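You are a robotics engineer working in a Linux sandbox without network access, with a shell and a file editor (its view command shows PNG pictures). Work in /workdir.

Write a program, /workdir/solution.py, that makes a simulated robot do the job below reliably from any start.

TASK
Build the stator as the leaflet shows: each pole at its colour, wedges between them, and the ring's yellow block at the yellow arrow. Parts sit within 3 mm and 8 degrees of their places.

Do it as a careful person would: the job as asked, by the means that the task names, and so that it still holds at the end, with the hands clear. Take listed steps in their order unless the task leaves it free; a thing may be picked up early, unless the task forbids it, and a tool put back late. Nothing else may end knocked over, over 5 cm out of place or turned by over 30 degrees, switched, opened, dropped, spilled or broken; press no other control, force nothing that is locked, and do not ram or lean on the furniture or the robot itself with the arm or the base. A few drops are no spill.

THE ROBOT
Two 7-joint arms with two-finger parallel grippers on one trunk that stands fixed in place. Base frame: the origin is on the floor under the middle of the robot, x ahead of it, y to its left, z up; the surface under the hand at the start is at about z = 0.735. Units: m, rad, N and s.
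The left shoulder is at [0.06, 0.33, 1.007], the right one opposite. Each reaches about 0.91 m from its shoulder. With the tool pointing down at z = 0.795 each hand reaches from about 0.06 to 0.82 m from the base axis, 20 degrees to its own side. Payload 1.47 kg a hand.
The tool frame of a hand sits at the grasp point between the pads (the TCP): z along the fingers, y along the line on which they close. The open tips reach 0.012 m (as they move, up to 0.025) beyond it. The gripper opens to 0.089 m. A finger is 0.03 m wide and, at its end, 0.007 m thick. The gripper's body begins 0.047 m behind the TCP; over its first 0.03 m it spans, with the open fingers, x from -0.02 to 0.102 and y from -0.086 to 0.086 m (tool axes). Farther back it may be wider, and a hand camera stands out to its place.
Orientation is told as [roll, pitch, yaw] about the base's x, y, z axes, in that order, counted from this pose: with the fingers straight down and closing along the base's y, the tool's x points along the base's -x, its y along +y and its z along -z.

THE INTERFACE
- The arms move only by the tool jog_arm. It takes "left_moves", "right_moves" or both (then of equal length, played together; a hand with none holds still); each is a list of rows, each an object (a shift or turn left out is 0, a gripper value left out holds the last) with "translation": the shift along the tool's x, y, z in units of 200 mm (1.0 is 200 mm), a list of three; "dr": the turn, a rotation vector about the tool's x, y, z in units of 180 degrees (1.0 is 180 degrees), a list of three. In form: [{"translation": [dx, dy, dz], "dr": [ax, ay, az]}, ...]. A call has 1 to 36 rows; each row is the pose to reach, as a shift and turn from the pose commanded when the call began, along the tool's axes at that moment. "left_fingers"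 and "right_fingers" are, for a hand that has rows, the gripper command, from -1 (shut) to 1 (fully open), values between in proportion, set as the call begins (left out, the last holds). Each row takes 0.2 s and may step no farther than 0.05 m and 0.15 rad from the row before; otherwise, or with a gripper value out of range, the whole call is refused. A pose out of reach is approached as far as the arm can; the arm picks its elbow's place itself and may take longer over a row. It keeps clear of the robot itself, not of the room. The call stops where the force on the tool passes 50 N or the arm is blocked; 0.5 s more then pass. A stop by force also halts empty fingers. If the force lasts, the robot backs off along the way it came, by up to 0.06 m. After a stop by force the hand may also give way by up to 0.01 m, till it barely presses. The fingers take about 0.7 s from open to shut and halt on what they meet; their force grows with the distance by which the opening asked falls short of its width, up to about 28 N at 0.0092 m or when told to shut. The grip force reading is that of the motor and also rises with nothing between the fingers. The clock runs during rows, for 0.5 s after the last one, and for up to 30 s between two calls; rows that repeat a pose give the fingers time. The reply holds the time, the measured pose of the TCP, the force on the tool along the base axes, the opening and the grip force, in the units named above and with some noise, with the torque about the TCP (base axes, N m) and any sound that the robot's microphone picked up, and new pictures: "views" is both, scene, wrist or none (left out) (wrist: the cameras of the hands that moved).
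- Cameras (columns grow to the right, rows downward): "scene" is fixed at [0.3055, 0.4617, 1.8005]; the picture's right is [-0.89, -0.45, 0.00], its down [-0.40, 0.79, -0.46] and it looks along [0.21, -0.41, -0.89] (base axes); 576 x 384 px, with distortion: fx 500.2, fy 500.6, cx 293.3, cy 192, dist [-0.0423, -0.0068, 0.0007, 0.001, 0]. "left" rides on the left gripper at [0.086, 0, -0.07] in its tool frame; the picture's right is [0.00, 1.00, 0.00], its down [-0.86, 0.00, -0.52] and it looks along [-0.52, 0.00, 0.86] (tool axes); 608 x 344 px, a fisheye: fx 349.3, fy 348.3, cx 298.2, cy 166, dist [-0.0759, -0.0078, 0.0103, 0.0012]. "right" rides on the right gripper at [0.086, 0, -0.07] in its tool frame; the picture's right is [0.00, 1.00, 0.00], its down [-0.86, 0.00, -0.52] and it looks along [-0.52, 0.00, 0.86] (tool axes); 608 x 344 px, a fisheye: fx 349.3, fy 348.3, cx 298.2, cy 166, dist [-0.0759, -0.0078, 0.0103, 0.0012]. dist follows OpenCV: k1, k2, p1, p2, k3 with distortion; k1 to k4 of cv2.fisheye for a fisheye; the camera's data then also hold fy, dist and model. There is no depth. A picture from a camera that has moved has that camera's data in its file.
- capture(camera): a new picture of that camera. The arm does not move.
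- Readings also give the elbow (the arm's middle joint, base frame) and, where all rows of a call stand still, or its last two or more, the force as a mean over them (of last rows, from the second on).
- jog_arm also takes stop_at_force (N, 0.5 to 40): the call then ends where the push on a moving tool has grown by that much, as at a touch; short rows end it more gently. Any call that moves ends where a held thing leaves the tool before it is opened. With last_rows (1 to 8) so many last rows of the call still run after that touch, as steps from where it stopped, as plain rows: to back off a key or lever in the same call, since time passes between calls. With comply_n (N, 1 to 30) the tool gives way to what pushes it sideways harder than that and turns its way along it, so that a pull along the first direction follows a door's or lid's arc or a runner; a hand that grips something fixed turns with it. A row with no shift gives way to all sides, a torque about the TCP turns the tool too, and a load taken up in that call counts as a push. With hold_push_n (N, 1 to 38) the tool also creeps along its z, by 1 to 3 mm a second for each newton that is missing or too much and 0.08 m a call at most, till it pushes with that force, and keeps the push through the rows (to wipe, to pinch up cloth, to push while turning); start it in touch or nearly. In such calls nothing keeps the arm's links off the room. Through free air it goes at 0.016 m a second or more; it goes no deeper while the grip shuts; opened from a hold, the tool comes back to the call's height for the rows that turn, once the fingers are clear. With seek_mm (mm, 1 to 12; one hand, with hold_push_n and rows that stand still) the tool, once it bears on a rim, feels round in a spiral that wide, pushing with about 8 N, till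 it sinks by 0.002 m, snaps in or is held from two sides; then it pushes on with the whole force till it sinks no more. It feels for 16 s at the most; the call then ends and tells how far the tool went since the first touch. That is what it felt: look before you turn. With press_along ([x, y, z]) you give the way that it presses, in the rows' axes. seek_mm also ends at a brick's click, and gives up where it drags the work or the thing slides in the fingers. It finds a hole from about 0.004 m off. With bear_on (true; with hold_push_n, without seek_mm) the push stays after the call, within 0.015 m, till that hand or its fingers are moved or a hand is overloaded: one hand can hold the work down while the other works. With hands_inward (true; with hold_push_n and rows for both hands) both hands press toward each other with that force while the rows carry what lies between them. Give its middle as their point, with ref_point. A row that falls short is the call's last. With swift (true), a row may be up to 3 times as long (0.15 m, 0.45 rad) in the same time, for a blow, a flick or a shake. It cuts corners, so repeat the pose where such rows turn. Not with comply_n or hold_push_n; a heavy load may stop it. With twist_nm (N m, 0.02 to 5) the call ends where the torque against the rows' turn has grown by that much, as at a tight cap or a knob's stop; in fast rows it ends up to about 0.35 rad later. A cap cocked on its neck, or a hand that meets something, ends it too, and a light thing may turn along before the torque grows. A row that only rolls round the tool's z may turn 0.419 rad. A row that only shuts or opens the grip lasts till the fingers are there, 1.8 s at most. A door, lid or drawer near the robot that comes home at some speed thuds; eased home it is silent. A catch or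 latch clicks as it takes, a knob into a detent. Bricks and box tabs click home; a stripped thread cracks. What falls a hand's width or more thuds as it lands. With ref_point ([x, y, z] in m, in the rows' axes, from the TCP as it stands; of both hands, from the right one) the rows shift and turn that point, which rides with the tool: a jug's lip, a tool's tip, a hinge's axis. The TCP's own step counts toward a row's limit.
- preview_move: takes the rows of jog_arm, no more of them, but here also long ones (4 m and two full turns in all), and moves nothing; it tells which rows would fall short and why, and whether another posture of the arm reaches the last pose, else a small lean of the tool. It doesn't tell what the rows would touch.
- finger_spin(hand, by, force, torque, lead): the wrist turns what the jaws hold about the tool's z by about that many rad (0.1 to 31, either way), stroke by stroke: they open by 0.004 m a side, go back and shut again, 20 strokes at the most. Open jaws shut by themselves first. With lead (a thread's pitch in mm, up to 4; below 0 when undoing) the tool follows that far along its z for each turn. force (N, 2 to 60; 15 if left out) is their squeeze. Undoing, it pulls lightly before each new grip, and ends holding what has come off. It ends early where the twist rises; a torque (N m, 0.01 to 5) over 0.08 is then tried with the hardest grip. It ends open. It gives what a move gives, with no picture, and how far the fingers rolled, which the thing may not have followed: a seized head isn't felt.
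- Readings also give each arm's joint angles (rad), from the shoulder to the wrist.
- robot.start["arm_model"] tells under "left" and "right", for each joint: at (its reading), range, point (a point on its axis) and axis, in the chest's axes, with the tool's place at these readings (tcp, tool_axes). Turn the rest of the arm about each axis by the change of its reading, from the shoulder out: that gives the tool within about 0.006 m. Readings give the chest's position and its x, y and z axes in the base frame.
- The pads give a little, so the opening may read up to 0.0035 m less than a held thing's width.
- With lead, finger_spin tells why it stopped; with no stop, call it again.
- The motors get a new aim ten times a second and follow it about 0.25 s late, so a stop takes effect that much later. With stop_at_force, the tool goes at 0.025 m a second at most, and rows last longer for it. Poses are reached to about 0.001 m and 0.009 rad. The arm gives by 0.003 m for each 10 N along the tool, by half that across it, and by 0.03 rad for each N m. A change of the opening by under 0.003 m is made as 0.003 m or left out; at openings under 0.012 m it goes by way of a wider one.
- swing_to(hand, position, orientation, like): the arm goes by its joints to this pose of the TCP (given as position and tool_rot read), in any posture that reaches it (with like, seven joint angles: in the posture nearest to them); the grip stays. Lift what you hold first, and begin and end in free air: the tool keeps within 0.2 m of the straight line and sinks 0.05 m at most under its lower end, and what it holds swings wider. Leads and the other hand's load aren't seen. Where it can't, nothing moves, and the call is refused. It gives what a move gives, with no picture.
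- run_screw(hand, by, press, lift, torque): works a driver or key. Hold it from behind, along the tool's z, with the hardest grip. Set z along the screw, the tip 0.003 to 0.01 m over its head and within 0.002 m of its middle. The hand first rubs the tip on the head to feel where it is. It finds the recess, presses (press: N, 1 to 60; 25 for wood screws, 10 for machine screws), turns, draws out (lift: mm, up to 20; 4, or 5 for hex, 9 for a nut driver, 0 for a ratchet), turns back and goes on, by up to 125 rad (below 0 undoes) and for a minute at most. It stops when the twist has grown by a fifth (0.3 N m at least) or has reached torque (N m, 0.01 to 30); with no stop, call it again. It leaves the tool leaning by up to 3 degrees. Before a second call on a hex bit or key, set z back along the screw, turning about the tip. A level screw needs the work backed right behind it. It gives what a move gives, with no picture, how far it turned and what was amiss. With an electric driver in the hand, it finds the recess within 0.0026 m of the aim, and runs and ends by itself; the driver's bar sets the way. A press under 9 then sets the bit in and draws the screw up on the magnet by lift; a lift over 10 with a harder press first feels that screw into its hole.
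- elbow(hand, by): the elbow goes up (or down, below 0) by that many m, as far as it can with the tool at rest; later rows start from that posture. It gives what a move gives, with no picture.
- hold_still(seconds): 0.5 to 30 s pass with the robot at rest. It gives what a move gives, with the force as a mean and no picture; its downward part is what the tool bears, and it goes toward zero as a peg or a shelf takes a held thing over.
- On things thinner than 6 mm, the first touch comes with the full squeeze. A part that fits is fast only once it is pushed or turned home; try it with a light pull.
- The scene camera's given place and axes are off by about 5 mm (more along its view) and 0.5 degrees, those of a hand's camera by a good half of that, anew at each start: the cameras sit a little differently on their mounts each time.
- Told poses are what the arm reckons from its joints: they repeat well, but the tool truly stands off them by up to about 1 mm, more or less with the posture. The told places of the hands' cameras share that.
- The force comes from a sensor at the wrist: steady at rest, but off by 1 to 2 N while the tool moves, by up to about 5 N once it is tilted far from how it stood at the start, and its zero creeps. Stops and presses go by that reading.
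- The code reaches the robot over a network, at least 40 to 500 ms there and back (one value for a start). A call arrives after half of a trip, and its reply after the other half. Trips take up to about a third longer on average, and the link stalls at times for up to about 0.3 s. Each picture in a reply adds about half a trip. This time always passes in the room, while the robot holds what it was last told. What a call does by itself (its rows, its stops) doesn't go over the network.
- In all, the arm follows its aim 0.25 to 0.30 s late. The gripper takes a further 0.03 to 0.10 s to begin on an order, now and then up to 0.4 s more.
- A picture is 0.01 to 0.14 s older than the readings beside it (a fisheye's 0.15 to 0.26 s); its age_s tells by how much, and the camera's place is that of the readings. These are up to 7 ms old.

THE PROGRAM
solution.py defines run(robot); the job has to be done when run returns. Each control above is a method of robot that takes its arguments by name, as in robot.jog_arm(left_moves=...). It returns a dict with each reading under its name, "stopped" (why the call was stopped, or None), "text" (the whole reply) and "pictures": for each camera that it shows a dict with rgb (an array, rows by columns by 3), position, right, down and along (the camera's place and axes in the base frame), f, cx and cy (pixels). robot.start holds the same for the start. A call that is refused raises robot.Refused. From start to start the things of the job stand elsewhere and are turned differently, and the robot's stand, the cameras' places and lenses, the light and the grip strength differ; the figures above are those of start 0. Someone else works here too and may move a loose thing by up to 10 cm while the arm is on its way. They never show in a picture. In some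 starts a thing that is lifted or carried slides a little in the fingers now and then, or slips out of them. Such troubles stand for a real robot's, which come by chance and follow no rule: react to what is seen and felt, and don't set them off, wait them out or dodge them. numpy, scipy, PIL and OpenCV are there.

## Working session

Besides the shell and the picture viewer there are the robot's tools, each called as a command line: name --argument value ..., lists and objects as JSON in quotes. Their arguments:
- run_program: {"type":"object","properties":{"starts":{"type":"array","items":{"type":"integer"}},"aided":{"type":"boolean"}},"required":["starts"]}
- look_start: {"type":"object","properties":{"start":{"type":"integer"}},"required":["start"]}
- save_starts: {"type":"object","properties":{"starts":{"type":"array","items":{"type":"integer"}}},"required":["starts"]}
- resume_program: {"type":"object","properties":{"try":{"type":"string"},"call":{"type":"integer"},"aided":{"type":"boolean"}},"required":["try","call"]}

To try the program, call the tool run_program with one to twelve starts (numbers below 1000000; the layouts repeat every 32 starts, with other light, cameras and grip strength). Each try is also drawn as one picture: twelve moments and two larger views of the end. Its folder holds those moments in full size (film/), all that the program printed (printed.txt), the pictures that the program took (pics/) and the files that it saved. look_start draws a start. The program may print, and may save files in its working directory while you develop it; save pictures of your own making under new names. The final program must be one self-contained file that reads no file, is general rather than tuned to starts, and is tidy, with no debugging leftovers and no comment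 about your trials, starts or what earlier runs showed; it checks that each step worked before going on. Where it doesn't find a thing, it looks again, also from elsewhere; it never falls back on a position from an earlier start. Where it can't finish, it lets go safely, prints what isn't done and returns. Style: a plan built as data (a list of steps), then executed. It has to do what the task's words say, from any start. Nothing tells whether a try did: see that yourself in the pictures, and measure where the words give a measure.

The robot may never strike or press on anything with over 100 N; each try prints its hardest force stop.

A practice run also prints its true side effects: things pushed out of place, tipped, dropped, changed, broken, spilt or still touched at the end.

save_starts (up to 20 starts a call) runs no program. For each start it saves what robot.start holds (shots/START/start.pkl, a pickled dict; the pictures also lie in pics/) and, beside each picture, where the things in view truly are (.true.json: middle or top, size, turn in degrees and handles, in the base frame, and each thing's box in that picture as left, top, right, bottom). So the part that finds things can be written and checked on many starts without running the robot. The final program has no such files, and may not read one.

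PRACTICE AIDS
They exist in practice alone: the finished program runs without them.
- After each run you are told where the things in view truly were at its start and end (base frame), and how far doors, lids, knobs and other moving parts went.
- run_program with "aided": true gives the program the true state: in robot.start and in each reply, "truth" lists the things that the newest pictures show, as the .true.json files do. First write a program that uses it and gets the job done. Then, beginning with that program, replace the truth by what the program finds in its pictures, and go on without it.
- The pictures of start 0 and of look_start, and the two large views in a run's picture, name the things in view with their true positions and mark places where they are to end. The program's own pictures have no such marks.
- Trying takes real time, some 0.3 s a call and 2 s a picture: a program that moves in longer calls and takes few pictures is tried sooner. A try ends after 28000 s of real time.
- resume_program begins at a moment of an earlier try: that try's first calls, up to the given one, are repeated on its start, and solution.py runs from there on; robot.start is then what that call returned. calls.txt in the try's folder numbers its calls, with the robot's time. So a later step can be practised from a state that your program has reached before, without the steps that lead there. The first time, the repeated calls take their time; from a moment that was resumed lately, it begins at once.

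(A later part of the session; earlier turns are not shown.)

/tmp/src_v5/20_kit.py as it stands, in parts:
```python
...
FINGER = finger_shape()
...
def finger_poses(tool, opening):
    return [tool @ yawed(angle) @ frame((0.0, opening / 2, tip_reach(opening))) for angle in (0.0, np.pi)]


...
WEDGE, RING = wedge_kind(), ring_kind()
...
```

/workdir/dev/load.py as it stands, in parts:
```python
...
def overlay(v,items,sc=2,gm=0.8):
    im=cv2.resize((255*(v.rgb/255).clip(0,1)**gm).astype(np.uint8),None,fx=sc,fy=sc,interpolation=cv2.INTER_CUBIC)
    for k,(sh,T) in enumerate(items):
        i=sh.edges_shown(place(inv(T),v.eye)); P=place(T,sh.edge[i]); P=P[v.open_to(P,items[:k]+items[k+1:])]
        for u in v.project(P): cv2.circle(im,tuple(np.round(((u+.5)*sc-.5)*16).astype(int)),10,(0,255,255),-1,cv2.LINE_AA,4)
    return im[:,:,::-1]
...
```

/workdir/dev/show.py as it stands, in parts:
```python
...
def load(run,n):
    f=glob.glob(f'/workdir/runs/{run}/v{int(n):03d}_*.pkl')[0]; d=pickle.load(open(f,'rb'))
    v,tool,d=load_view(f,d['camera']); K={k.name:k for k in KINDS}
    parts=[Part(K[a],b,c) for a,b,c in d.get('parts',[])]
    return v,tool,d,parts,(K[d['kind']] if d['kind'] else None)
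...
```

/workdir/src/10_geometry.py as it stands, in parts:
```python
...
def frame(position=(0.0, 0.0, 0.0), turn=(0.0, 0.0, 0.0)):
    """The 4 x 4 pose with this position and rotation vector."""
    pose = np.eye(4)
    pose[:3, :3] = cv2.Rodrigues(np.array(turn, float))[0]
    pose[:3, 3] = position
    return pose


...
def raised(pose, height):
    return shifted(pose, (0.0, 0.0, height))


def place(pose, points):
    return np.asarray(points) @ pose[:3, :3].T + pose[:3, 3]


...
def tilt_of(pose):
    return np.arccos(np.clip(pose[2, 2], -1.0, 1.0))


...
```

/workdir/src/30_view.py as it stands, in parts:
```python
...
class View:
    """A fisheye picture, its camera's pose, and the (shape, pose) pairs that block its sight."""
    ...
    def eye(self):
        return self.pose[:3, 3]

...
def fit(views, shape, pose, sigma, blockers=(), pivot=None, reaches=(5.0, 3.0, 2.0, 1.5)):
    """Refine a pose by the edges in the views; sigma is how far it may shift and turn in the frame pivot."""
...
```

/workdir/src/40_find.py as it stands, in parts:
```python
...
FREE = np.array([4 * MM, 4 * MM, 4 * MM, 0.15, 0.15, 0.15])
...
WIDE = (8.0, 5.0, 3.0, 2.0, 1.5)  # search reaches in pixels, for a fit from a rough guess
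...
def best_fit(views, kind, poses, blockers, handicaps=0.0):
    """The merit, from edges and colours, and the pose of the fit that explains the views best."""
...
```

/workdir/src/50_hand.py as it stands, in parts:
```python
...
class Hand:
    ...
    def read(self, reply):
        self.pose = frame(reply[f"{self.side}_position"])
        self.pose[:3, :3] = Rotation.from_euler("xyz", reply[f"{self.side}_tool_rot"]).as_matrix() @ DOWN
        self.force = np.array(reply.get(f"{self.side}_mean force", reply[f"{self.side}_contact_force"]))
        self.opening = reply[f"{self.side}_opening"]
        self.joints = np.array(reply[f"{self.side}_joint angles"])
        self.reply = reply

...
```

run_program --starts '[1024,1031,1032,1033,1034,1035,1037,1038,1039,1041,1043,1044]'

```text
start 1024: the program ran to its end; ended at 527 s after 263 calls; force stops 0; side effects: none; picture: runs/025_start1024/film.png
truly, at the start (base frame, m): red wound pole middle [0.518, 0.215, 0.784], turned -90.0 degrees; green slot wedge middle [0.487, -0.1, 0.78], turned -90.0 degrees; white wound pole middle [0.607, 0.292, 0.784], turned 0.0 degrees; green slot wedge middle [0.487, -0.162, 0.78], turned -90.0 degrees; blue wound pole middle [0.515, 0.29, 0.784], turned 90.0 degrees; green slot wedge middle [0.487, -0.224, 0.78], turned -90.0 degrees; red wound pole middle [0.698, 0.215, 0.784], turned -90.0 degrees; green slot wedge middle [0.552, -0.1, 0.78], turned -90.0 degrees; white wound pole middle [0.698, 0.307, 0.784], turned -157.0 degrees; green slot wedge middle [0.552, -0.162, 0.78], turned -90.0 degrees; blue wound pole middle [0.622, 0.22, 0.784], turned 143.0 degrees; green slot wedge middle [0.552, -0.224, 0.78], turned -90.0 degrees; connection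 ring middle [0.672, -0.165, 0.767], turned -90.0 degrees; stator yoke middle [0.602, 0.05, 0.775], turned -90.0 degrees; stator kit board middle [0.602, 0.05, 0.757], turned -90.0 degrees
truly, at the end (base frame, m): red wound pole middle [0.56, 0.026, 0.796], turned 120.0 degrees; green slot wedge middle [0.553, 0.05, 0.792], turned 89.0 degrees; white wound pole middle [0.602, 0.098, 0.796], turned 0.0 degrees; green slot wedge middle [0.627, 0.007, 0.792], turned -151.0 degrees; blue wound pole middle [0.56, 0.074, 0.796], turned 60.0 degrees; green slot wedge middle [0.651, 0.05, 0.792], turned -90.0 degrees; red wound pole middle [0.644, 0.075, 0.796], turned -60.0 degrees; green slot wedge middle [0.578, 0.007, 0.792], turned 150.0 degrees; white wound pole middle [0.602, 0.002, 0.796], turned 180.0 degrees; green slot wedge middle [0.627, 0.093, 0.792], turned -29.0 degrees; blue wound pole middle [0.644, 0.026, 0.796], turned -120.0 degrees; green slot wedge middle [0.577, 0.093, 0.792], turned 30.0 degrees; connection ring middle [0.603, 0.05, 0.835], turned -90.0 degrees
seat white pole 2 of 2: the white pole slipped out of the fingers
seat blue pole 1 of 2: the blue pole slipped out of the fingers
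The stator is built.

start 1031: the program ran to its end; ended at 698 s after 334 calls; force stops 0; side effects: none; picture: runs/025_start1031/film.png
truly, at the start (base frame, m): red wound pole middle [0.568, 0.265, 0.784], turned -90.0 degrees; green slot wedge middle [0.537, -0.05, 0.78], turned -90.0 degrees; white wound pole middle [0.657, 0.342, 0.784], turned 0.0 degrees; green slot wedge middle [0.537, -0.112, 0.78], turned -90.0 degrees; blue wound pole middle [0.565, 0.34, 0.784], turned 90.0 degrees; green slot wedge middle [0.537, -0.174, 0.78], turned -90.0 degrees; red wound pole middle [0.748, 0.265, 0.784], turned -90.0 degrees; green slot wedge middle [0.602, -0.05, 0.78], turned -90.0 degrees; white wound pole middle [0.76, 0.339, 0.784], turned 27.0 degrees; green slot wedge middle [0.602, -0.112, 0.78], turned -90.0 degrees; blue wound pole middle [0.675, 0.25, 0.784], turned -164.0 degrees; green slot wedge middle [0.602, -0.174, 0.78], turned -90.0 degrees; connection ring middle [0.722, -0.115, 0.767], turned -90.0 degrees; stator yoke middle [0.652, 0.1, 0.775], turned -90.0 degrees
truly, at the end (base frame, m): red wound pole middle [0.61, 0.076, 0.796], turned 120.0 degrees; green slot wedge middle [0.627, 0.057, 0.792], turned 150.0 degrees; white wound pole middle [0.652, 0.052, 0.796], turned -180.0 degrees; green slot wedge middle [0.603, 0.1, 0.792], turned 89.0 degrees; blue wound pole middle [0.61, 0.125, 0.796], turned 60.0 degrees; green slot wedge middle [0.627, 0.143, 0.792], turned 30.0 degrees; red wound pole middle [0.694, 0.125, 0.796], turned -60.0 degrees; green slot wedge middle [0.677, 0.143, 0.792], turned -30.0 degrees; white wound pole middle [0.652, 0.148, 0.796], turned 0.0 degrees; green slot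 wedge middle [0.702, 0.101, 0.792], turned -89.0 degrees; blue wound pole middle [0.694, 0.076, 0.796], turned -120.0 degrees; green slot wedge middle [0.676, 0.057, 0.792], turned -150.0 degrees; connection ring middle [0.652, 0.1, 0.835], turned -90.0 degrees
seat white pole 2 of 2: the white pole slipped out of the fingers
seat blue pole 2 of 2: the blue pole slipped out of the fingers
The stator is built.

start 1032: the program ran to its end; ended at 392 s after 215 calls; force stops 0; side effects: none; picture: runs/025_start1032/film.png
truly, at the start (base frame, m): red wound pole middle [0.534, 0.178, 0.784], turned -5.0 degrees; green slot wedge middle [0.487, -0.15, 0.78], turned -90.0 degrees; white wound pole middle [0.607, 0.242, 0.784], turned 0.0 degrees; green slot wedge middle [0.487, -0.212, 0.78], turned -90.0 degrees; blue wound pole middle [0.515, 0.24, 0.784], turned 90.0 degrees; green slot wedge middle [0.487, -0.274, 0.78], turned -90.0 degrees; red wound pole middle [0.698, 0.165, 0.784], turned -90.0 degrees; green slot wedge middle [0.552, -0.15, 0.78], turned -90.0 degrees; white wound pole middle [0.681, 0.224, 0.784], turned 46.0 degrees; green slot wedge middle [0.552, -0.212, 0.78], turned -90.0 degrees; blue wound pole middle [0.605, 0.165, 0.784], turned 90.0 degrees; green slot wedge middle [0.552, -0.274, 0.78], turned -90.0 degrees; connection ring middle [0.672, -0.215, 0.767], turned -90.0 degrees; stator yoke middle [0.602, 0.0, 0.775], turned -90.0 degrees; stator kit board middle [0.602, 0.0, 0.757], turned -90.0 degrees
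truly, at the end (base frame, m): red wound pole middle [0.644, 0.025, 0.796], turned -60.0 degrees; green slot wedge middle [0.553, 0.0, 0.792], turned 90.0 degrees; white wound pole middle [0.602, -0.048, 0.796], turned -180.0 degrees; green slot wedge middle [0.627, 0.043, 0.792], turned -30.0 degrees; blue wound pole middle [0.644, -0.024, 0.796], turned -120.0 degrees; green slot wedge middle [0.577, 0.043, 0.792], turned 30.0 degrees; red wound pole middle [0.56, -0.024, 0.796], turned 120.0 degrees; green slot wedge middle [0.652, 0.001, 0.792], turned -90.0 degrees; white wound pole middle [0.602, 0.049, 0.796], turned 0.0 degrees; green slot wedge middle [0.626, -0.043, 0.792], turned -150.0 degrees; blue wound pole middle [0.56, 0.025, 0.796], turned 60.0 degrees; green slot wedge middle [0.577, -0.042, 0.792], turned 150.0 degrees; connection ring middle [0.603, 0.001, 0.835], turned -90.0 degrees
The stator is built.

start 1033: the program ran to its end; ended at 484 s after 217 calls; force stops 0; side effects: none; picture: runs/025_start1033/film.png
truly, at the start (base frame, m): red wound pole middle [0.578, 0.255, 0.784], turned 65.0 degrees; green slot wedge middle [0.537, -0.05, 0.78], turned -90.0 degrees; white wound pole middle [0.657, 0.342, 0.784], turned 0.0 degrees; green slot wedge middle [0.537, -0.112, 0.78], turned -90.0 degrees; blue wound pole middle [0.565, 0.34, 0.784], turned 90.0 degrees; green slot wedge middle [0.537, -0.174, 0.78], turned -90.0 degrees; red wound pole middle [0.748, 0.265, 0.784], turned -90.0 degrees; green slot wedge middle [0.602, -0.05, 0.78], turned -90.0 degrees; white wound pole middle [0.747, 0.342, 0.784], turned 0.0 degrees; green slot wedge middle [0.602, -0.112, 0.78], turned -90.0 degrees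; blue wound pole middle [0.655, 0.265, 0.784], turned 90.0 degrees; green slot wedge middle [0.602, -0.174, 0.78], turned -90.0 degrees; connection ring middle [0.722, -0.115, 0.767], turned -90.0 degrees; stator yoke middle [0.652, 0.1, 0.775], turned -90.0 degrees; stator kit board middle [0.652, 0.1, 0.757], turned -90.0 degrees
truly, at the end (base frame, m): red wound pole middle [0.61, 0.076, 0.796], turned 120.0 degrees; green slot wedge middle [0.627, 0.057, 0.792], turned 151.0 degrees; white wound pole middle [0.652, 0.052, 0.796], turned 180.0 degrees; green slot wedge middle [0.602, 0.101, 0.792], turned 90.0 degrees; blue wound pole middle [0.694, 0.076, 0.796], turned -120.0 degrees; green slot wedge middle [0.702, 0.1, 0.792], turned -90.0 degrees; red wound pole middle [0.694, 0.124, 0.796], turned -60.0 degrees; green slot wedge middle [0.627, 0.143, 0.792], turned 30.0 degrees; white wound pole middle [0.652, 0.149, 0.796], turned 0.0 degrees; green slot wedge middle [0.677, 0.143, 0.792], turned -30.0 degrees; blue wound pole middle [0.61, 0.124, 0.796], turned 60.0 degrees; green slot wedge middle [0.677, 0.057, 0.792], turned -150.0 degrees; connection ring middle [0.652, 0.101, 0.835], turned -90.0 degrees
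The stator is built.

start 1034: the program ran to its end; ended at 429 s after 239 calls; force stops 0; side effects: none; picture: runs/025_start1034/film.png
truly, at the start (base frame, m): red wound pole middle [0.518, 0.165, 0.784], turned -90.0 degrees; green slot wedge middle [0.487, -0.15, 0.78], turned -90.0 degrees; white wound pole middle [0.607, 0.242, 0.784], turned 0.0 degrees; green slot wedge middle [0.487, -0.212, 0.78], turned -90.0 degrees; blue wound pole middle [0.523, 0.225, 0.784], turned -149.0 degrees; green slot wedge middle [0.487, -0.274, 0.78], turned -90.0 degrees; red wound pole middle [0.714, 0.178, 0.784], turned 125.0 degrees; green slot wedge middle [0.552, -0.15, 0.78], turned -90.0 degrees; white wound pole middle [0.697, 0.242, 0.784], turned 0.0 degrees; green slot wedge middle [0.552, -0.212, 0.78], turned -90.0 degrees; blue wound pole middle [0.605, 0.165, 0.784], turned 90.0 degrees; green slot wedge middle [0.552, -0.274, 0.78], turned -90.0 degrees; connection ring middle [0.672, -0.215, 0.767], turned -90.0 degrees; stator yoke middle [0.602, 0.0, 0.775], turned -90.0 degrees; stator kit board middle [0.602, 0.0, 0.757], turned -90.0 degrees
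truly, at the end (base frame, m): red wound pole middle [0.644, 0.025, 0.796], turned -60.0 degrees; green slot wedge middle [0.552, 0.0, 0.792], turned 90.0 degrees; white wound pole middle [0.602, -0.048, 0.796], turned 180.0 degrees; green slot wedge middle [0.652, 0.0, 0.792], turned -90.0 degrees; blue wound pole middle [0.644, -0.024, 0.796], turned -120.0 degrees; green slot wedge middle [0.577, 0.043, 0.792], turned 30.0 degrees; red wound pole middle [0.56, -0.024, 0.796], turned 120.0 degrees; green slot wedge middle [0.627, 0.043, 0.792], turned -30.0 degrees; white wound pole middle [0.602, 0.049, 0.796], turned 0.0 degrees; green slot wedge middle [0.626, -0.042, 0.792], turned -150.0 degrees; blue wound pole middle [0.56, 0.024, 0.796], turned 60.0 degrees; green slot wedge middle [0.577, -0.043, 0.792], turned 150.0 degrees; connection ring middle [0.602, 0.001, 0.835], turned -90.0 degrees
seat white pole 2 of 2: the white pole slipped out of the fingers
The stator is built.

start 1035: the program ran to its end; ended at 407 s after 212 calls; force stops 0; side effects: none; picture: runs/025_start1035/film.png
truly, at the start (base frame, m): red wound pole middle [0.568, 0.265, 0.784], turned -90.0 degrees; green slot wedge middle [0.537, -0.05, 0.78], turned -90.0 degrees; white wound pole middle [0.657, 0.342, 0.784], turned 0.0 degrees; green slot wedge middle [0.537, -0.112, 0.78], turned -90.0 degrees; blue wound pole middle [0.565, 0.34, 0.784], turned 90.0 degrees; green slot wedge middle [0.537, -0.174, 0.78], turned -90.0 degrees; red wound pole middle [0.748, 0.265, 0.784], turned -90.0 degrees; green slot wedge middle [0.602, -0.05, 0.78], turned -90.0 degrees; white wound pole middle [0.766, 0.351, 0.784], turned -155.0 degrees; green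 slot wedge middle [0.602, -0.112, 0.78], turned -90.0 degrees; blue wound pole middle [0.655, 0.265, 0.784], turned 90.0 degrees; green slot wedge middle [0.602, -0.174, 0.78], turned -90.0 degrees; connection ring middle [0.722, -0.115, 0.767], turned -90.0 degrees; stator yoke middle [0.652, 0.1, 0.775], turned -90.0 degrees; stator kit board middle [0.652, 0.1, 0.757], turned -90.0 degrees
truly, at the end (base frame, m): red wound pole middle [0.61, 0.076, 0.796], turned 120.0 degrees; green slot wedge middle [0.627, 0.057, 0.792], turned 150.0 degrees; white wound pole middle [0.652, 0.148, 0.796], turned 0.0 degrees; green slot wedge middle [0.627, 0.143, 0.792], turned 29.0 degrees; blue wound pole middle [0.694, 0.076, 0.796], turned -120.0 degrees; green slot wedge middle [0.603, 0.1, 0.792], turned 91.0 degrees; red wound pole middle [0.694, 0.125, 0.796], turned -60.0 degrees; green slot wedge middle [0.701, 0.1, 0.792], turned -90.0 degrees; white wound pole middle [0.652, 0.052, 0.796], turned 180.0 degrees; green slot wedge middle [0.677, 0.143, 0.792], turned -29.0 degrees; blue wound pole middle [0.61, 0.125, 0.796], turned 61.0 degrees; green slot wedge middle [0.677, 0.058, 0.792], turned -150.0 degrees; connection ring middle [0.653, 0.101, 0.835], turned -90.0 degrees
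The stator is built.

start 1037: the program ran to its end; ended at 605 s after 305 calls; force stops 0; side effects: none; picture: runs/025_start1037/film.png
truly, at the start (base frame, m): red wound pole middle [0.568, 0.265, 0.784], turned -90.0 degrees; green slot wedge middle [0.537, -0.05, 0.78], turned -90.0 degrees; white wound pole middle [0.657, 0.342, 0.784], turned 0.0 degrees; green slot wedge middle [0.537, -0.112, 0.78], turned -90.0 degrees; blue wound pole middle [0.565, 0.34, 0.784], turned 90.0 degrees; green slot wedge middle [0.537, -0.174, 0.78], turned -90.0 degrees; red wound pole middle [0.748, 0.265, 0.784], turned -90.0 degrees; green slot wedge middle [0.602, -0.05, 0.78], turned -90.0 degrees; white wound pole middle [0.761, 0.36, 0.784], turned 53.0 degrees; green slot wedge middle [0.602, -0.112, 0.78], turned -90.0 degrees; blue wound pole middle [0.666, 0.284, 0.784], turned 87.0 degrees; green slot wedge middle [0.602, -0.174, 0.78], turned -90.0 degrees; connection ring middle [0.722, -0.115, 0.767], turned -90.0 degrees; stator yoke middle [0.652, 0.1, 0.775], turned -90.0 degrees; stator kit board middle [0.652, 0.1, 0.757], turned -90.0 degrees
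truly, at the end (base frame, m): red wound pole middle [0.61, 0.076, 0.796], turned 120.0 degrees; green slot wedge middle [0.627, 0.143, 0.792], turned 30.0 degrees; white wound pole middle [0.652, 0.051, 0.796], turned -180.0 degrees; green slot wedge middle [0.627, 0.057, 0.792], turned 150.0 degrees; blue wound pole middle [0.694, 0.076, 0.796], turned -121.0 degrees; green slot wedge middle [0.677, 0.058, 0.792], turned -151.0 degrees; red wound pole middle [0.694, 0.124, 0.796], turned -60.0 degrees; green slot wedge middle [0.602, 0.1, 0.792], turned 90.0 degrees; white wound pole middle [0.652, 0.149, 0.796], turned 0.0 degrees; green slot wedge middle [0.676, 0.144, 0.792], turned -30.0 degrees; blue wound pole middle [0.61, 0.124, 0.796], turned 60.0 degrees; green slot wedge middle [0.702, 0.1, 0.792], turned -90.0 degrees; connection ring middle [0.652, 0.1, 0.835], turned -90.0 degrees
seat wedge 1 of 6: the wedge slipped out of the fingers
seat wedge 2 of 6: the wedge slipped out of the fingers
The stator is built.

start 1038: the program ran to its end; ended at 408 s after 213 calls; force stops 0; side effects: none; picture: runs/025_start1038/film.png
truly, at the start (base frame, m): red wound pole middle [0.526, 0.181, 0.784], turned 92.0 degrees; green slot wedge middle [0.487, -0.15, 0.78], turned -90.0 degrees; white wound pole middle [0.607, 0.242, 0.784], turned 0.0 degrees; green slot wedge middle [0.487, -0.212, 0.78], turned -90.0 degrees; blue wound pole middle [0.515, 0.24, 0.784], turned 90.0 degrees; green slot wedge middle [0.487, -0.274, 0.78], turned -90.0 degrees; red wound pole middle [0.698, 0.165, 0.784], turned -90.0 degrees; green slot wedge middle [0.552, -0.15, 0.78], turned -90.0 degrees; white wound pole middle [0.715,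 0.236, 0.784], turned 40.0 degrees; green slot wedge middle [0.552, -0.212, 0.78], turned -90.0 degrees; blue wound pole middle [0.614, 0.176, 0.784], turned 163.0 degrees; green slot wedge middle [0.552, -0.274, 0.78], turned -90.0 degrees; connection ring middle [0.672, -0.215, 0.767], turned -90.0 degrees; stator yoke middle [0.602, 0.0, 0.775], turned -90.0 degrees; stator kit board middle [0.602, 0.0, 0.757], turned -90.0 degrees
truly, at the end (base frame, m): red wound pole middle [0.56, -0.024, 0.796], turned 120.0 degrees; green slot wedge middle [0.553, 0.0, 0.792], turned 90.0 degrees; white wound pole middle [0.602, -0.048, 0.796], turned -180.0 degrees; green slot wedge middle [0.652, 0.001, 0.792], turned -90.0 degrees; blue wound pole middle [0.56, 0.025, 0.796], turned 60.0 degrees; green slot wedge middle [0.577, 0.043, 0.792], turned 30.0 degrees; red wound pole middle [0.644, 0.025, 0.796], turned -60.0 degrees; green slot wedge middle [0.626, 0.043, 0.792], turned -30.0 degrees; white wound pole middle [0.602, 0.049, 0.796], turned 0.0 degrees; green slot wedge middle [0.627, -0.043, 0.792], turned -149.0 degrees; blue wound pole middle [0.644, -0.024, 0.796], turned -120.0 degrees; green slot wedge middle [0.576, -0.043, 0.792], turned 150.0 degrees; connection ring middle [0.603, 0.0, 0.835], turned -90.0 degrees
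The stator is built.

start 1039: the program ran to its end; ended at 452 s after 229 calls; force stops 0; side effects: none; picture: runs/025_start1039/film.png
truly, at the start (base frame, m): red wound pole middle [0.568, 0.149, 0.784], turned 56.0 degrees; green slot wedge middle [0.537, -0.15, 0.78], turned -90.0 degrees; white wound pole middle [0.657, 0.242, 0.784], turned 0.0 degrees; green slot wedge middle [0.537, -0.212, 0.78], turned -90.0 degrees; blue wound pole middle [0.565, 0.24, 0.784], turned 90.0 degrees; green slot wedge middle [0.537, -0.274, 0.78], turned -90.0 degrees; red wound pole middle [0.748, 0.165, 0.784], turned -90.0 degrees; green slot wedge middle [0.602, -0.15, 0.78], turned -90.0 degrees; white wound pole middle [0.728, 0.231, 0.784], turned 47.0 degrees; green slot wedge middle [0.602, -0.212, 0.78], turned -90.0 degrees; blue wound pole middle [0.655, 0.165, 0.784], turned 90.0 degrees; green slot wedge middle [0.602, -0.274, 0.78], turned -90.0 degrees; connection ring middle [0.722, -0.215, 0.767], turned -90.0 degrees
truly, at the end (base frame, m): red wound pole middle [0.61, -0.024, 0.796], turned 120.0 degrees; green slot wedge middle [0.676, 0.043, 0.792], turned -30.0 degrees; white wound pole middle [0.652, -0.048, 0.796], turned 180.0 degrees; green slot wedge middle [0.602, 0.0, 0.792], turned 89.0 degrees; blue wound pole middle [0.694, -0.024, 0.796], turned -120.0 degrees; green slot wedge middle [0.627, -0.043, 0.792], turned 150.0 degrees; red wound pole middle [0.694, 0.024, 0.796], turned -60.0 degrees; green slot wedge middle [0.627, 0.044, 0.792], turned 30.0 degrees; white wound pole middle [0.652, 0.049, 0.796], turned 0.0 degrees; green slot wedge middle [0.701, 0.0, 0.792], turned -90.0 degrees; blue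 wound pole middle [0.61, 0.024, 0.796], turned 60.0 degrees; green slot wedge middle [0.677, -0.043, 0.792], turned -150.0 degrees; connection ring middle [0.653, 0.0, 0.835], turned -90.0 degrees
The stator is built.

start 1041: the program ran to its end; ended at 435 s after 214 calls; force stops 0; side effects: none; picture: runs/025_start1041/film.png
truly, at the start (base frame, m): red wound pole middle [0.518, 0.165, 0.784], turned -90.0 degrees; green slot wedge middle [0.487, -0.15, 0.78], turned -90.0 degrees; white wound pole middle [0.607, 0.242, 0.784], turned 0.0 degrees; green slot wedge middle [0.487, -0.212, 0.78], turned -90.0 degrees; blue wound pole middle [0.514, 0.219, 0.784], turned -145.0 degrees; green slot wedge middle [0.487, -0.274, 0.78], turned -90.0 degrees; red wound pole middle [0.705, 0.148, 0.784], turned 162.0 degrees; green slot wedge middle [0.552, -0.15, 0.78], turned -90.0 degrees; white wound pole middle [0.697, 0.242, 0.784], turned 0.0 degrees; green slot wedge middle [0.552, -0.212, 0.78], turned -90.0 degrees; blue wound pole middle [0.605, 0.165, 0.784], turned 90.0 degrees; green slot wedge middle [0.552, -0.274, 0.78], turned -90.0 degrees; connection ring middle [0.672, -0.215, 0.767], turned -90.0 degrees; stator yoke middle [0.602, 0.0, 0.775], turned -90.0 degrees; stator kit board middle [0.602, 0.0, 0.757], turned -90.0 degrees
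truly, at the end (base frame, m): red wound pole middle [0.644, 0.025, 0.796], turned -60.0 degrees; green slot wedge middle [0.553, 0.0, 0.792], turned 90.0 degrees; white wound pole middle [0.602, -0.048, 0.796], turned -180.0 degrees; green slot wedge middle [0.652, 0.001, 0.792], turned -90.0 degrees; blue wound pole middle [0.644, -0.024, 0.796], turned -120.0 degrees; green slot wedge middle [0.577, 0.044, 0.792], turned 30.0 degrees; red wound pole middle [0.56, -0.024, 0.796], turned 120.0 degrees; green slot wedge middle [0.627, 0.043, 0.792], turned -30.0 degrees; white wound pole middle [0.602, 0.049, 0.796], turned 0.0 degrees; green slot wedge middle [0.627, -0.043, 0.792], turned -150.0 degrees; blue wound pole middle [0.56, 0.025, 0.796], turned 60.0 degrees; green slot wedge middle [0.577, -0.042, 0.792], turned 150.0 degrees; connection ring middle [0.602, 0.0, 0.835], turned -90.0 degrees
The stator is built.

start 1043: the program ran to its end; ended at 483 s after 229 calls; force stops 0; side effects: none; picture: runs/025_start1043/film.png
truly, at the start (base frame, m): red wound pole middle [0.55, 0.179, 0.784], turned -30.0 degrees; green slot wedge middle [0.537, -0.15, 0.78], turned -90.0 degrees; white wound pole middle [0.657, 0.242, 0.784], turned 0.0 degrees; green slot wedge middle [0.537, -0.212, 0.78], turned -90.0 degrees; blue wound pole middle [0.565, 0.24, 0.784], turned 90.0 degrees; green slot wedge middle [0.537, -0.274, 0.78], turned -90.0 degrees; red wound pole middle [0.748, 0.165, 0.784], turned -90.0 degrees; green slot wedge middle [0.602, -0.15, 0.78], turned -90.0 degrees; white wound pole middle [0.747, 0.242, 0.784], turned 0.0 degrees; green slot wedge middle [0.602, -0.212, 0.78], turned -90.0 degrees; blue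 wound pole middle [0.655, 0.165, 0.784], turned 90.0 degrees; green slot wedge middle [0.602, -0.274, 0.78], turned -90.0 degrees; connection ring middle [0.722, -0.215, 0.767], turned -90.0 degrees; stator yoke middle [0.652, 0.0, 0.775], turned -90.0 degrees; stator kit board middle [0.652, 0.0, 0.757], turned -90.0 degrees
truly, at the end (base frame, m): red wound pole middle [0.61, -0.024, 0.796], turned 120.0 degrees; green slot wedge middle [0.627, 0.043, 0.792], turned 30.0 degrees; white wound pole middle [0.652, -0.049, 0.796], turned -180.0 degrees; green slot wedge middle [0.677, 0.043, 0.792], turned -30.0 degrees; blue wound pole middle [0.694, -0.024, 0.796], turned -120.0 degrees; green slot wedge middle [0.602, 0.0, 0.792], turned 89.0 degrees; red wound pole middle [0.694, 0.025, 0.796], turned -60.0 degrees; green slot wedge middle [0.701, 0.0, 0.792], turned -90.0 degrees; white wound pole middle [0.652, 0.049, 0.796], turned 0.0 degrees; green slot wedge middle [0.677, -0.042, 0.792], turned -150.0 degrees; blue wound pole middle [0.61, 0.025, 0.796], turned 60.0 degrees; green slot wedge middle [0.627, -0.043, 0.792], turned 151.0 degrees; connection ring middle [0.653, 0.001, 0.835], turned -90.0 degrees
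The stator is built.

start 1044: the program ran to its end; ended at 816 s after 420 calls; force stops 0; side effects: none; picture: runs/025_start1044/film.png
truly, at the start (base frame, m): red wound pole middle [0.584, 0.147, 0.784], turned 26.0 degrees; green slot wedge middle [0.537, -0.15, 0.78], turned -90.0 degrees; white wound pole middle [0.657, 0.241, 0.784], turned 0.0 degrees; green slot wedge middle [0.537, -0.212, 0.78], turned -90.0 degrees; blue wound pole middle [0.566, 0.24, 0.784], turned 90.0 degrees; green slot wedge middle [0.537, -0.274, 0.78], turned -90.0 degrees; red wound pole middle [0.731, 0.16, 0.784], turned -150.0 degrees; green slot wedge middle [0.602, -0.15, 0.78], turned -90.0 degrees; white wound pole middle [0.747, 0.241, 0.784], turned 0.0 degrees; green slot wedge middle [0.602, -0.212, 0.78], turned -90.0 degrees; blue wound pole middle [0.656, 0.165, 0.784], turned 90.0 degrees; green slot wedge middle [0.602, -0.274, 0.78], turned -90.0 degrees; connection ring middle [0.722, -0.215, 0.767], turned -90.0 degrees; stator yoke middle [0.652, 0.0, 0.775], turned -90.0 degrees; stator kit board middle [0.652, 0.0, 0.757], turned -90.0 degrees
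truly, at the end (base frame, m): red wound pole middle [0.61, -0.024, 0.796], turned 120.0 degrees; green slot wedge middle [0.676, 0.043, 0.792], turned -30.0 degrees; white wound pole middle [0.652, -0.049, 0.796], turned 180.0 degrees; green slot wedge middle [0.602, 0.0, 0.792], turned 90.0 degrees; blue wound pole middle [0.694, -0.024, 0.796], turned -119.0 degrees; green slot wedge middle [0.676, -0.043, 0.792], turned -149.0 degrees; red wound pole middle [0.694, 0.024, 0.796], turned -60.0 degrees; green slot wedge middle [0.627, 0.043, 0.792], turned 31.0 degrees; white wound pole middle [0.652, 0.049, 0.796], turned 0.0 degrees; green slot wedge middle [0.702, 0.0, 0.792], turned -89.0 degrees; blue wound pole middle [0.61, 0.024, 0.796], turned 60.0 degrees; green slot wedge middle [0.627, -0.043, 0.792], turned -31.0 degrees; connection ring middle [0.653, 0.0, 0.835], turned -90.0 degrees
seat white pole 1 of 2: the white pole slipped out of the fingers
seat white pole 1 of 2: the white pole slipped out of the fingers
seat blue pole 2 of 2: the blue pole slipped out of the fingers
seat blue pole 2 of 2: the blue pole slipped out of the fingers
seat wedge 5 of 6: the wedge slipped out of the fingers
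seat ring 1 of 1: the ring doesn't sit in the fingers as it should
The stator is built.
```

```bash
cd /workdir; ls runs/025_start1044/pics | grep png | tail -32 | tr '\n' ' '; ls runs/025_start1044/film; cat runs/025_start1044/printed.txt
```

```text
314_right.png 319_right.png 322_right.png 329_right.png 333_right.png 335_right.png 337_right.png 343_right.png 349_right.png 353_right.png 355_right.png 366_right.png 375_right.png 377_right.png 380_right.png 382_right.png 394_right.png 405_left.png 411_left.png 416_left.png 423_left.png 427_right.png 434_right.png 442_right.png 445_right.png 447_right.png 450_right.png 454_right.png 456_right.png 458_right.png 464_right.png 468_right.png 00_0s.png
01_43s.png
02_71s.png
03_107s.png
04_154s.png
05_201s.png
06_277s.png
07_344s.png
08_473s.png
09_659s.png
10_734s.png
11_816s.png
seat white pole 1 of 2: the white pole slipped out of the fingers
seat white pole 1 of 2: the white pole slipped out of the fingers
seat blue pole 2 of 2: the blue pole slipped out of the fingers
seat blue pole 2 of 2: the blue pole slipped out of the fingers
seat wedge 5 of 6: the wedge slipped out of the fingers
seat ring 1 of 1: the ring doesn't sit in the fingers as it should
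The stator is built.
```

View /workdir/runs/025_start1044/film.png

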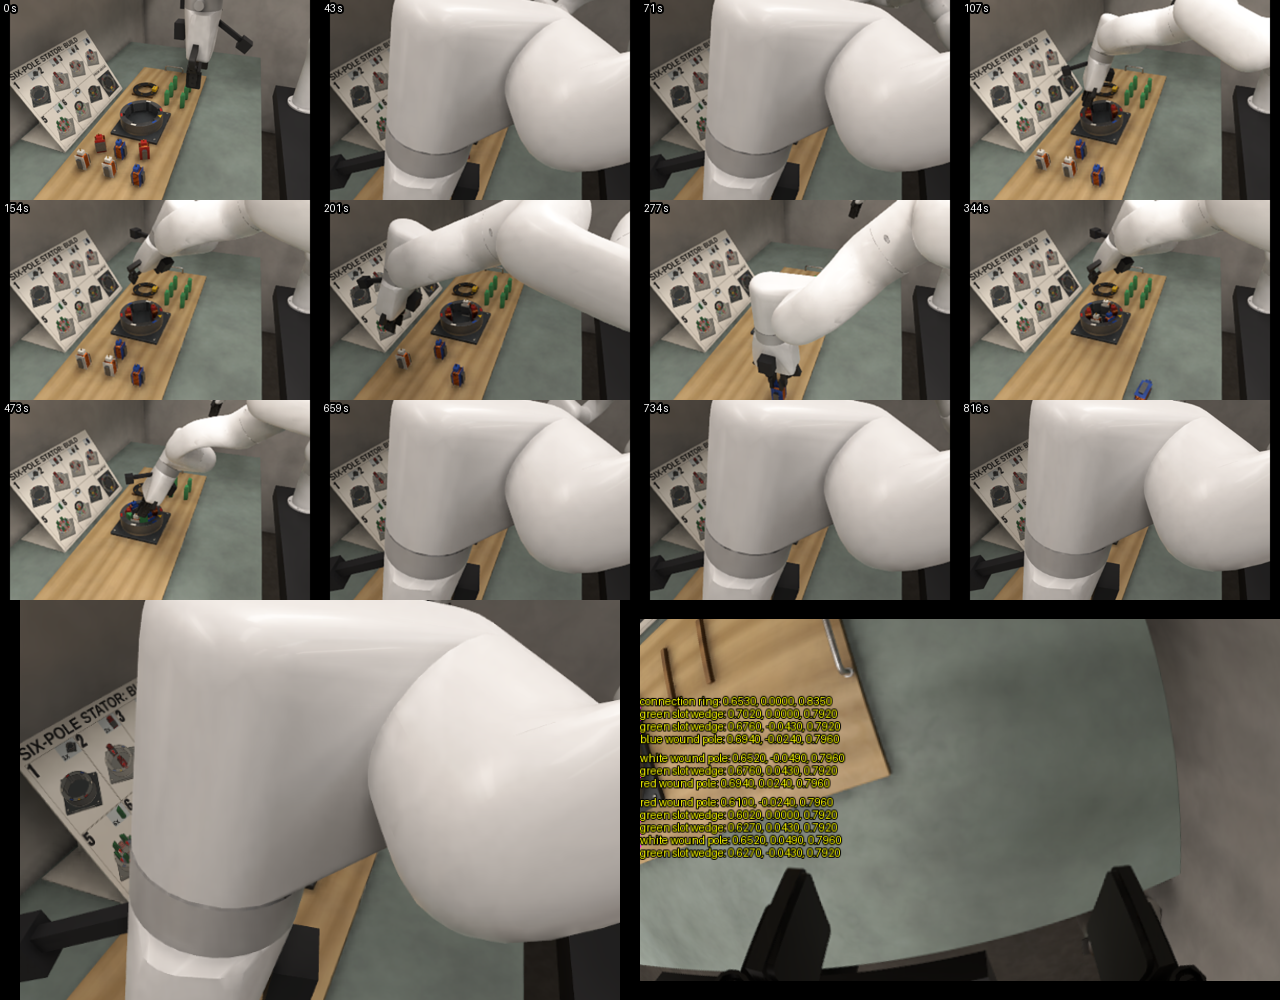

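```bash
cd /workdir && python - <<'EOF'
import cv2,numpy as np,glob
ims=[]
for n in (366,382,394,411,416,423,427,434,464):
    f=glob.glob(f'runs/025_start1044/pics/{n}_*.png')[0]; im=cv2.imread(f); cv2.putText(im,str(n),(5,20),0,.7,(0,255,255),2); ims.append(im)
cv2.imwrite('view/a.png',np.vstack([np.hstack(ims[i:i+3]) for i in (0,3,6)]))
EOF
cat runs/025_start1044/pics/000_scene.json 2>/dev/null | head -c 400; ls runs/025_start1044/pics | head -5
```

```text
{"position": [0.3669, 0.6445, 1.3361], "right": [-0.9514, -0.3078, 0.0], "down": [-0.1737, 0.5371, -0.8255], "along": [0.2541, -0.7854, -0.5645], "f": 474.4, "cx": 293.3, "cy": 192.0, "fy": 474.8, "dist": [-0.0423, -0.0068, 0.0007, 0.001, 0], "model": "radial", "age_s": 0.042}000_left.json
000_left.png
000_right.json
000_right.png
000_scene.json
```

View /workdir/view/a.png

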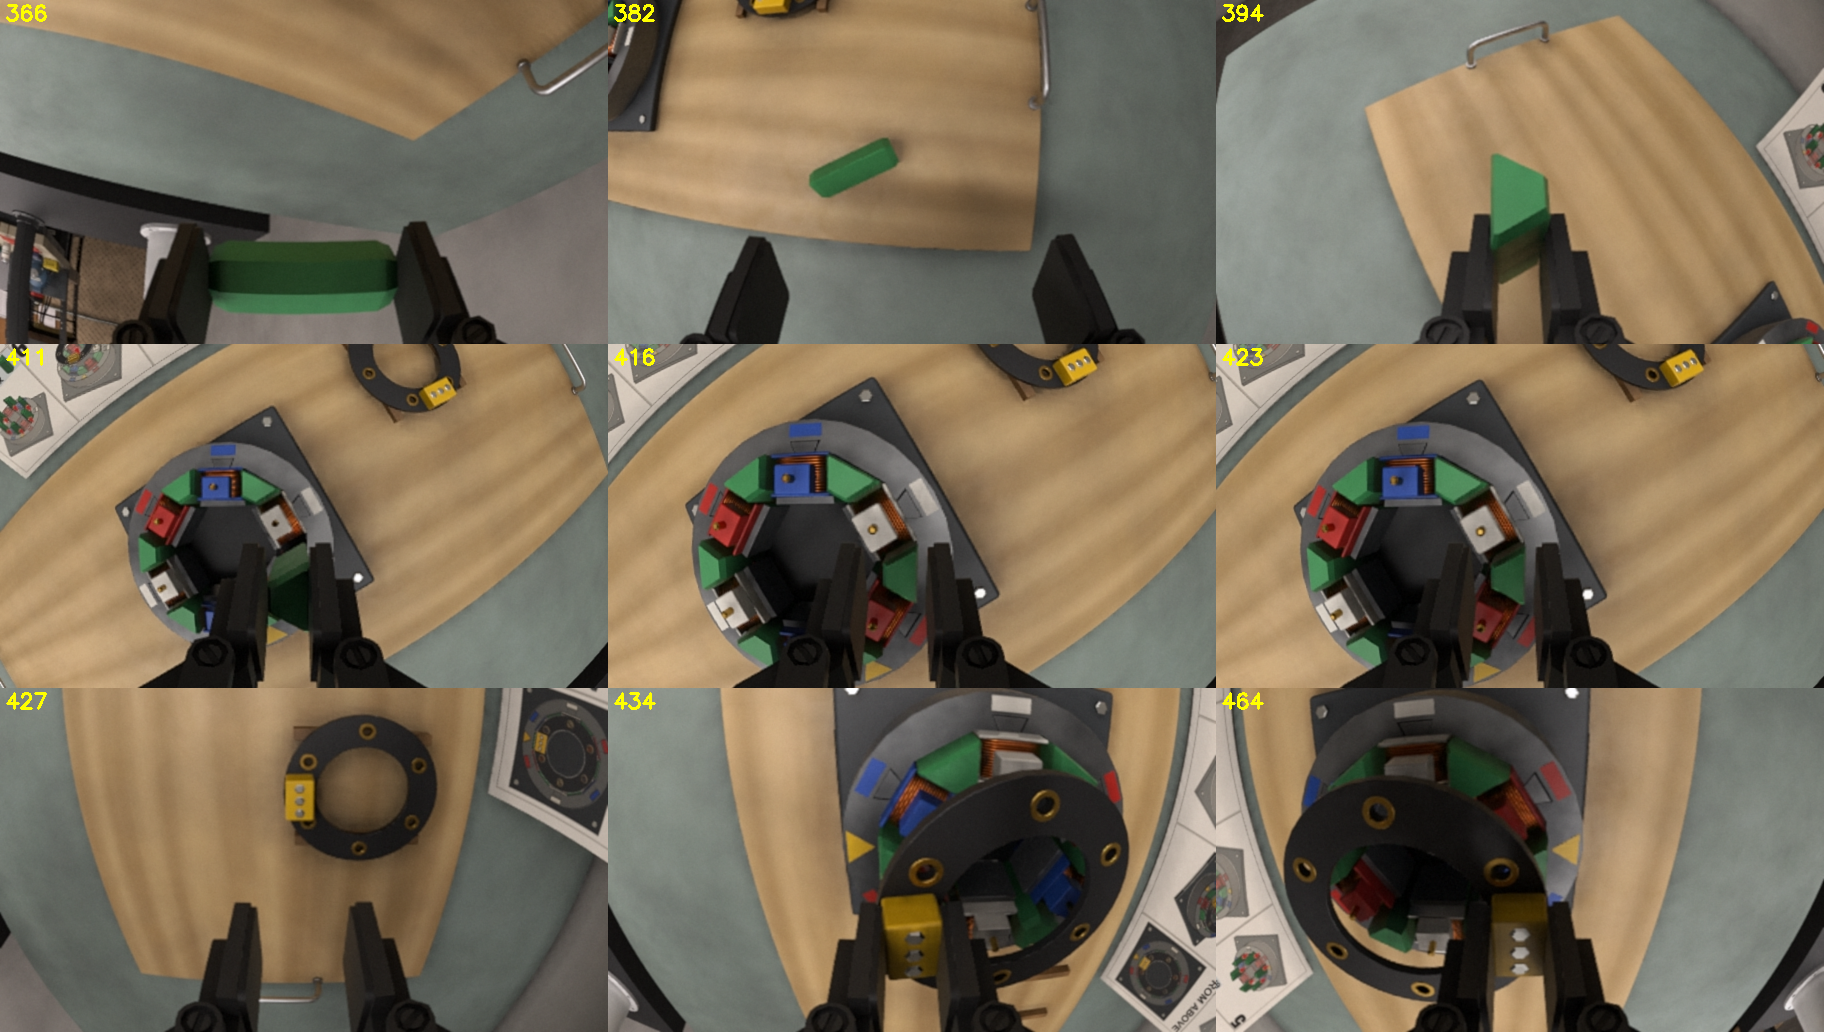

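```bash
cd /workdir && export OMP_NUM_THREADS=1 && cat > dev/tilt.py <<'EOF'
exec(open('/workdir/dev/load.py').read())
import json,sys
ims=[]
for f in sys.argv[1:]:
    d=json.load(open(f+'.json')); d['rgb']=cv2.imread(f+'.png')[:,:,::-1]
    cam=np.eye(4); cam[:3,:3]=Rotation.from_matrix(np.array([d['right'],d['down'],d['along']]).T).as_matrix(); cam[:3,3]=d['position']
    mount=np.eye(4); mount[:3,:3]=Rotation.from_matrix(np.array([[0,1,0],[-.857,0,-.515],[-.515,0,.857]]).T).as_matrix(); mount[:3,3]=(.086,0,-.07)
    tool=cam@inv(mount); v=View(d,cam,[(FINGER,p) for p in finger_poses(tool,.018)])
    best=[]
    for g in RING.grips[:10]:
        p0=tool@inv(g.tool)
        if tilt_of(p0)>0.1: continue
        pads=tool@frame((0,0,.012))
        fits=[fit([v],RING.shape,raised(pads@frame(turn=(a,b,0))@inv(pads)@p0,-s),FREE,(),pads,WIDE) for s in (0,.005,.01) for a in (-.3,-.15,0,.15,.3) for b in (-.1,0,.1)]
        m,p=best_fit([v],RING,fits,()); best.append((m,p,p0))
    m,p,p0=max(best,key=lambda b:b[0])
    print(f,'merit',round(m,2),'tilt',np.degrees(tilt_of(p)).round(1),'block lower by',((place(p0,RING.telling)-place(p,RING.telling))[2]*1000).round(1),'lowest lower by',((place(p0,RING.shape.corners)[:,2].min()-place(p,RING.shape.corners)[:,2].min())*1000).round(1))
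    ims.append(overlay(v,[(RING.shape,p)],sc=1))
cv2.imwrite('view/a.png',np.hstack(ims))
EOF
python dev/tilt.py runs/025_start1044/pics/434_right runs/025_start1044/pics/464_right runs/023_start293/pics/257_right
```

```text
runs/025_start1044/pics/434_right merit 0.33 tilt 5.3 block lower by 2.5 lowest lower by 9.7
runs/025_start1044/pics/464_right merit 0.59 tilt 0.1 block lower by -3.2 lowest lower by -3.3
runs/023_start293/pics/257_right merit 0.34 tilt 9.1 block lower by 1.3 lowest lower by 8.9
```

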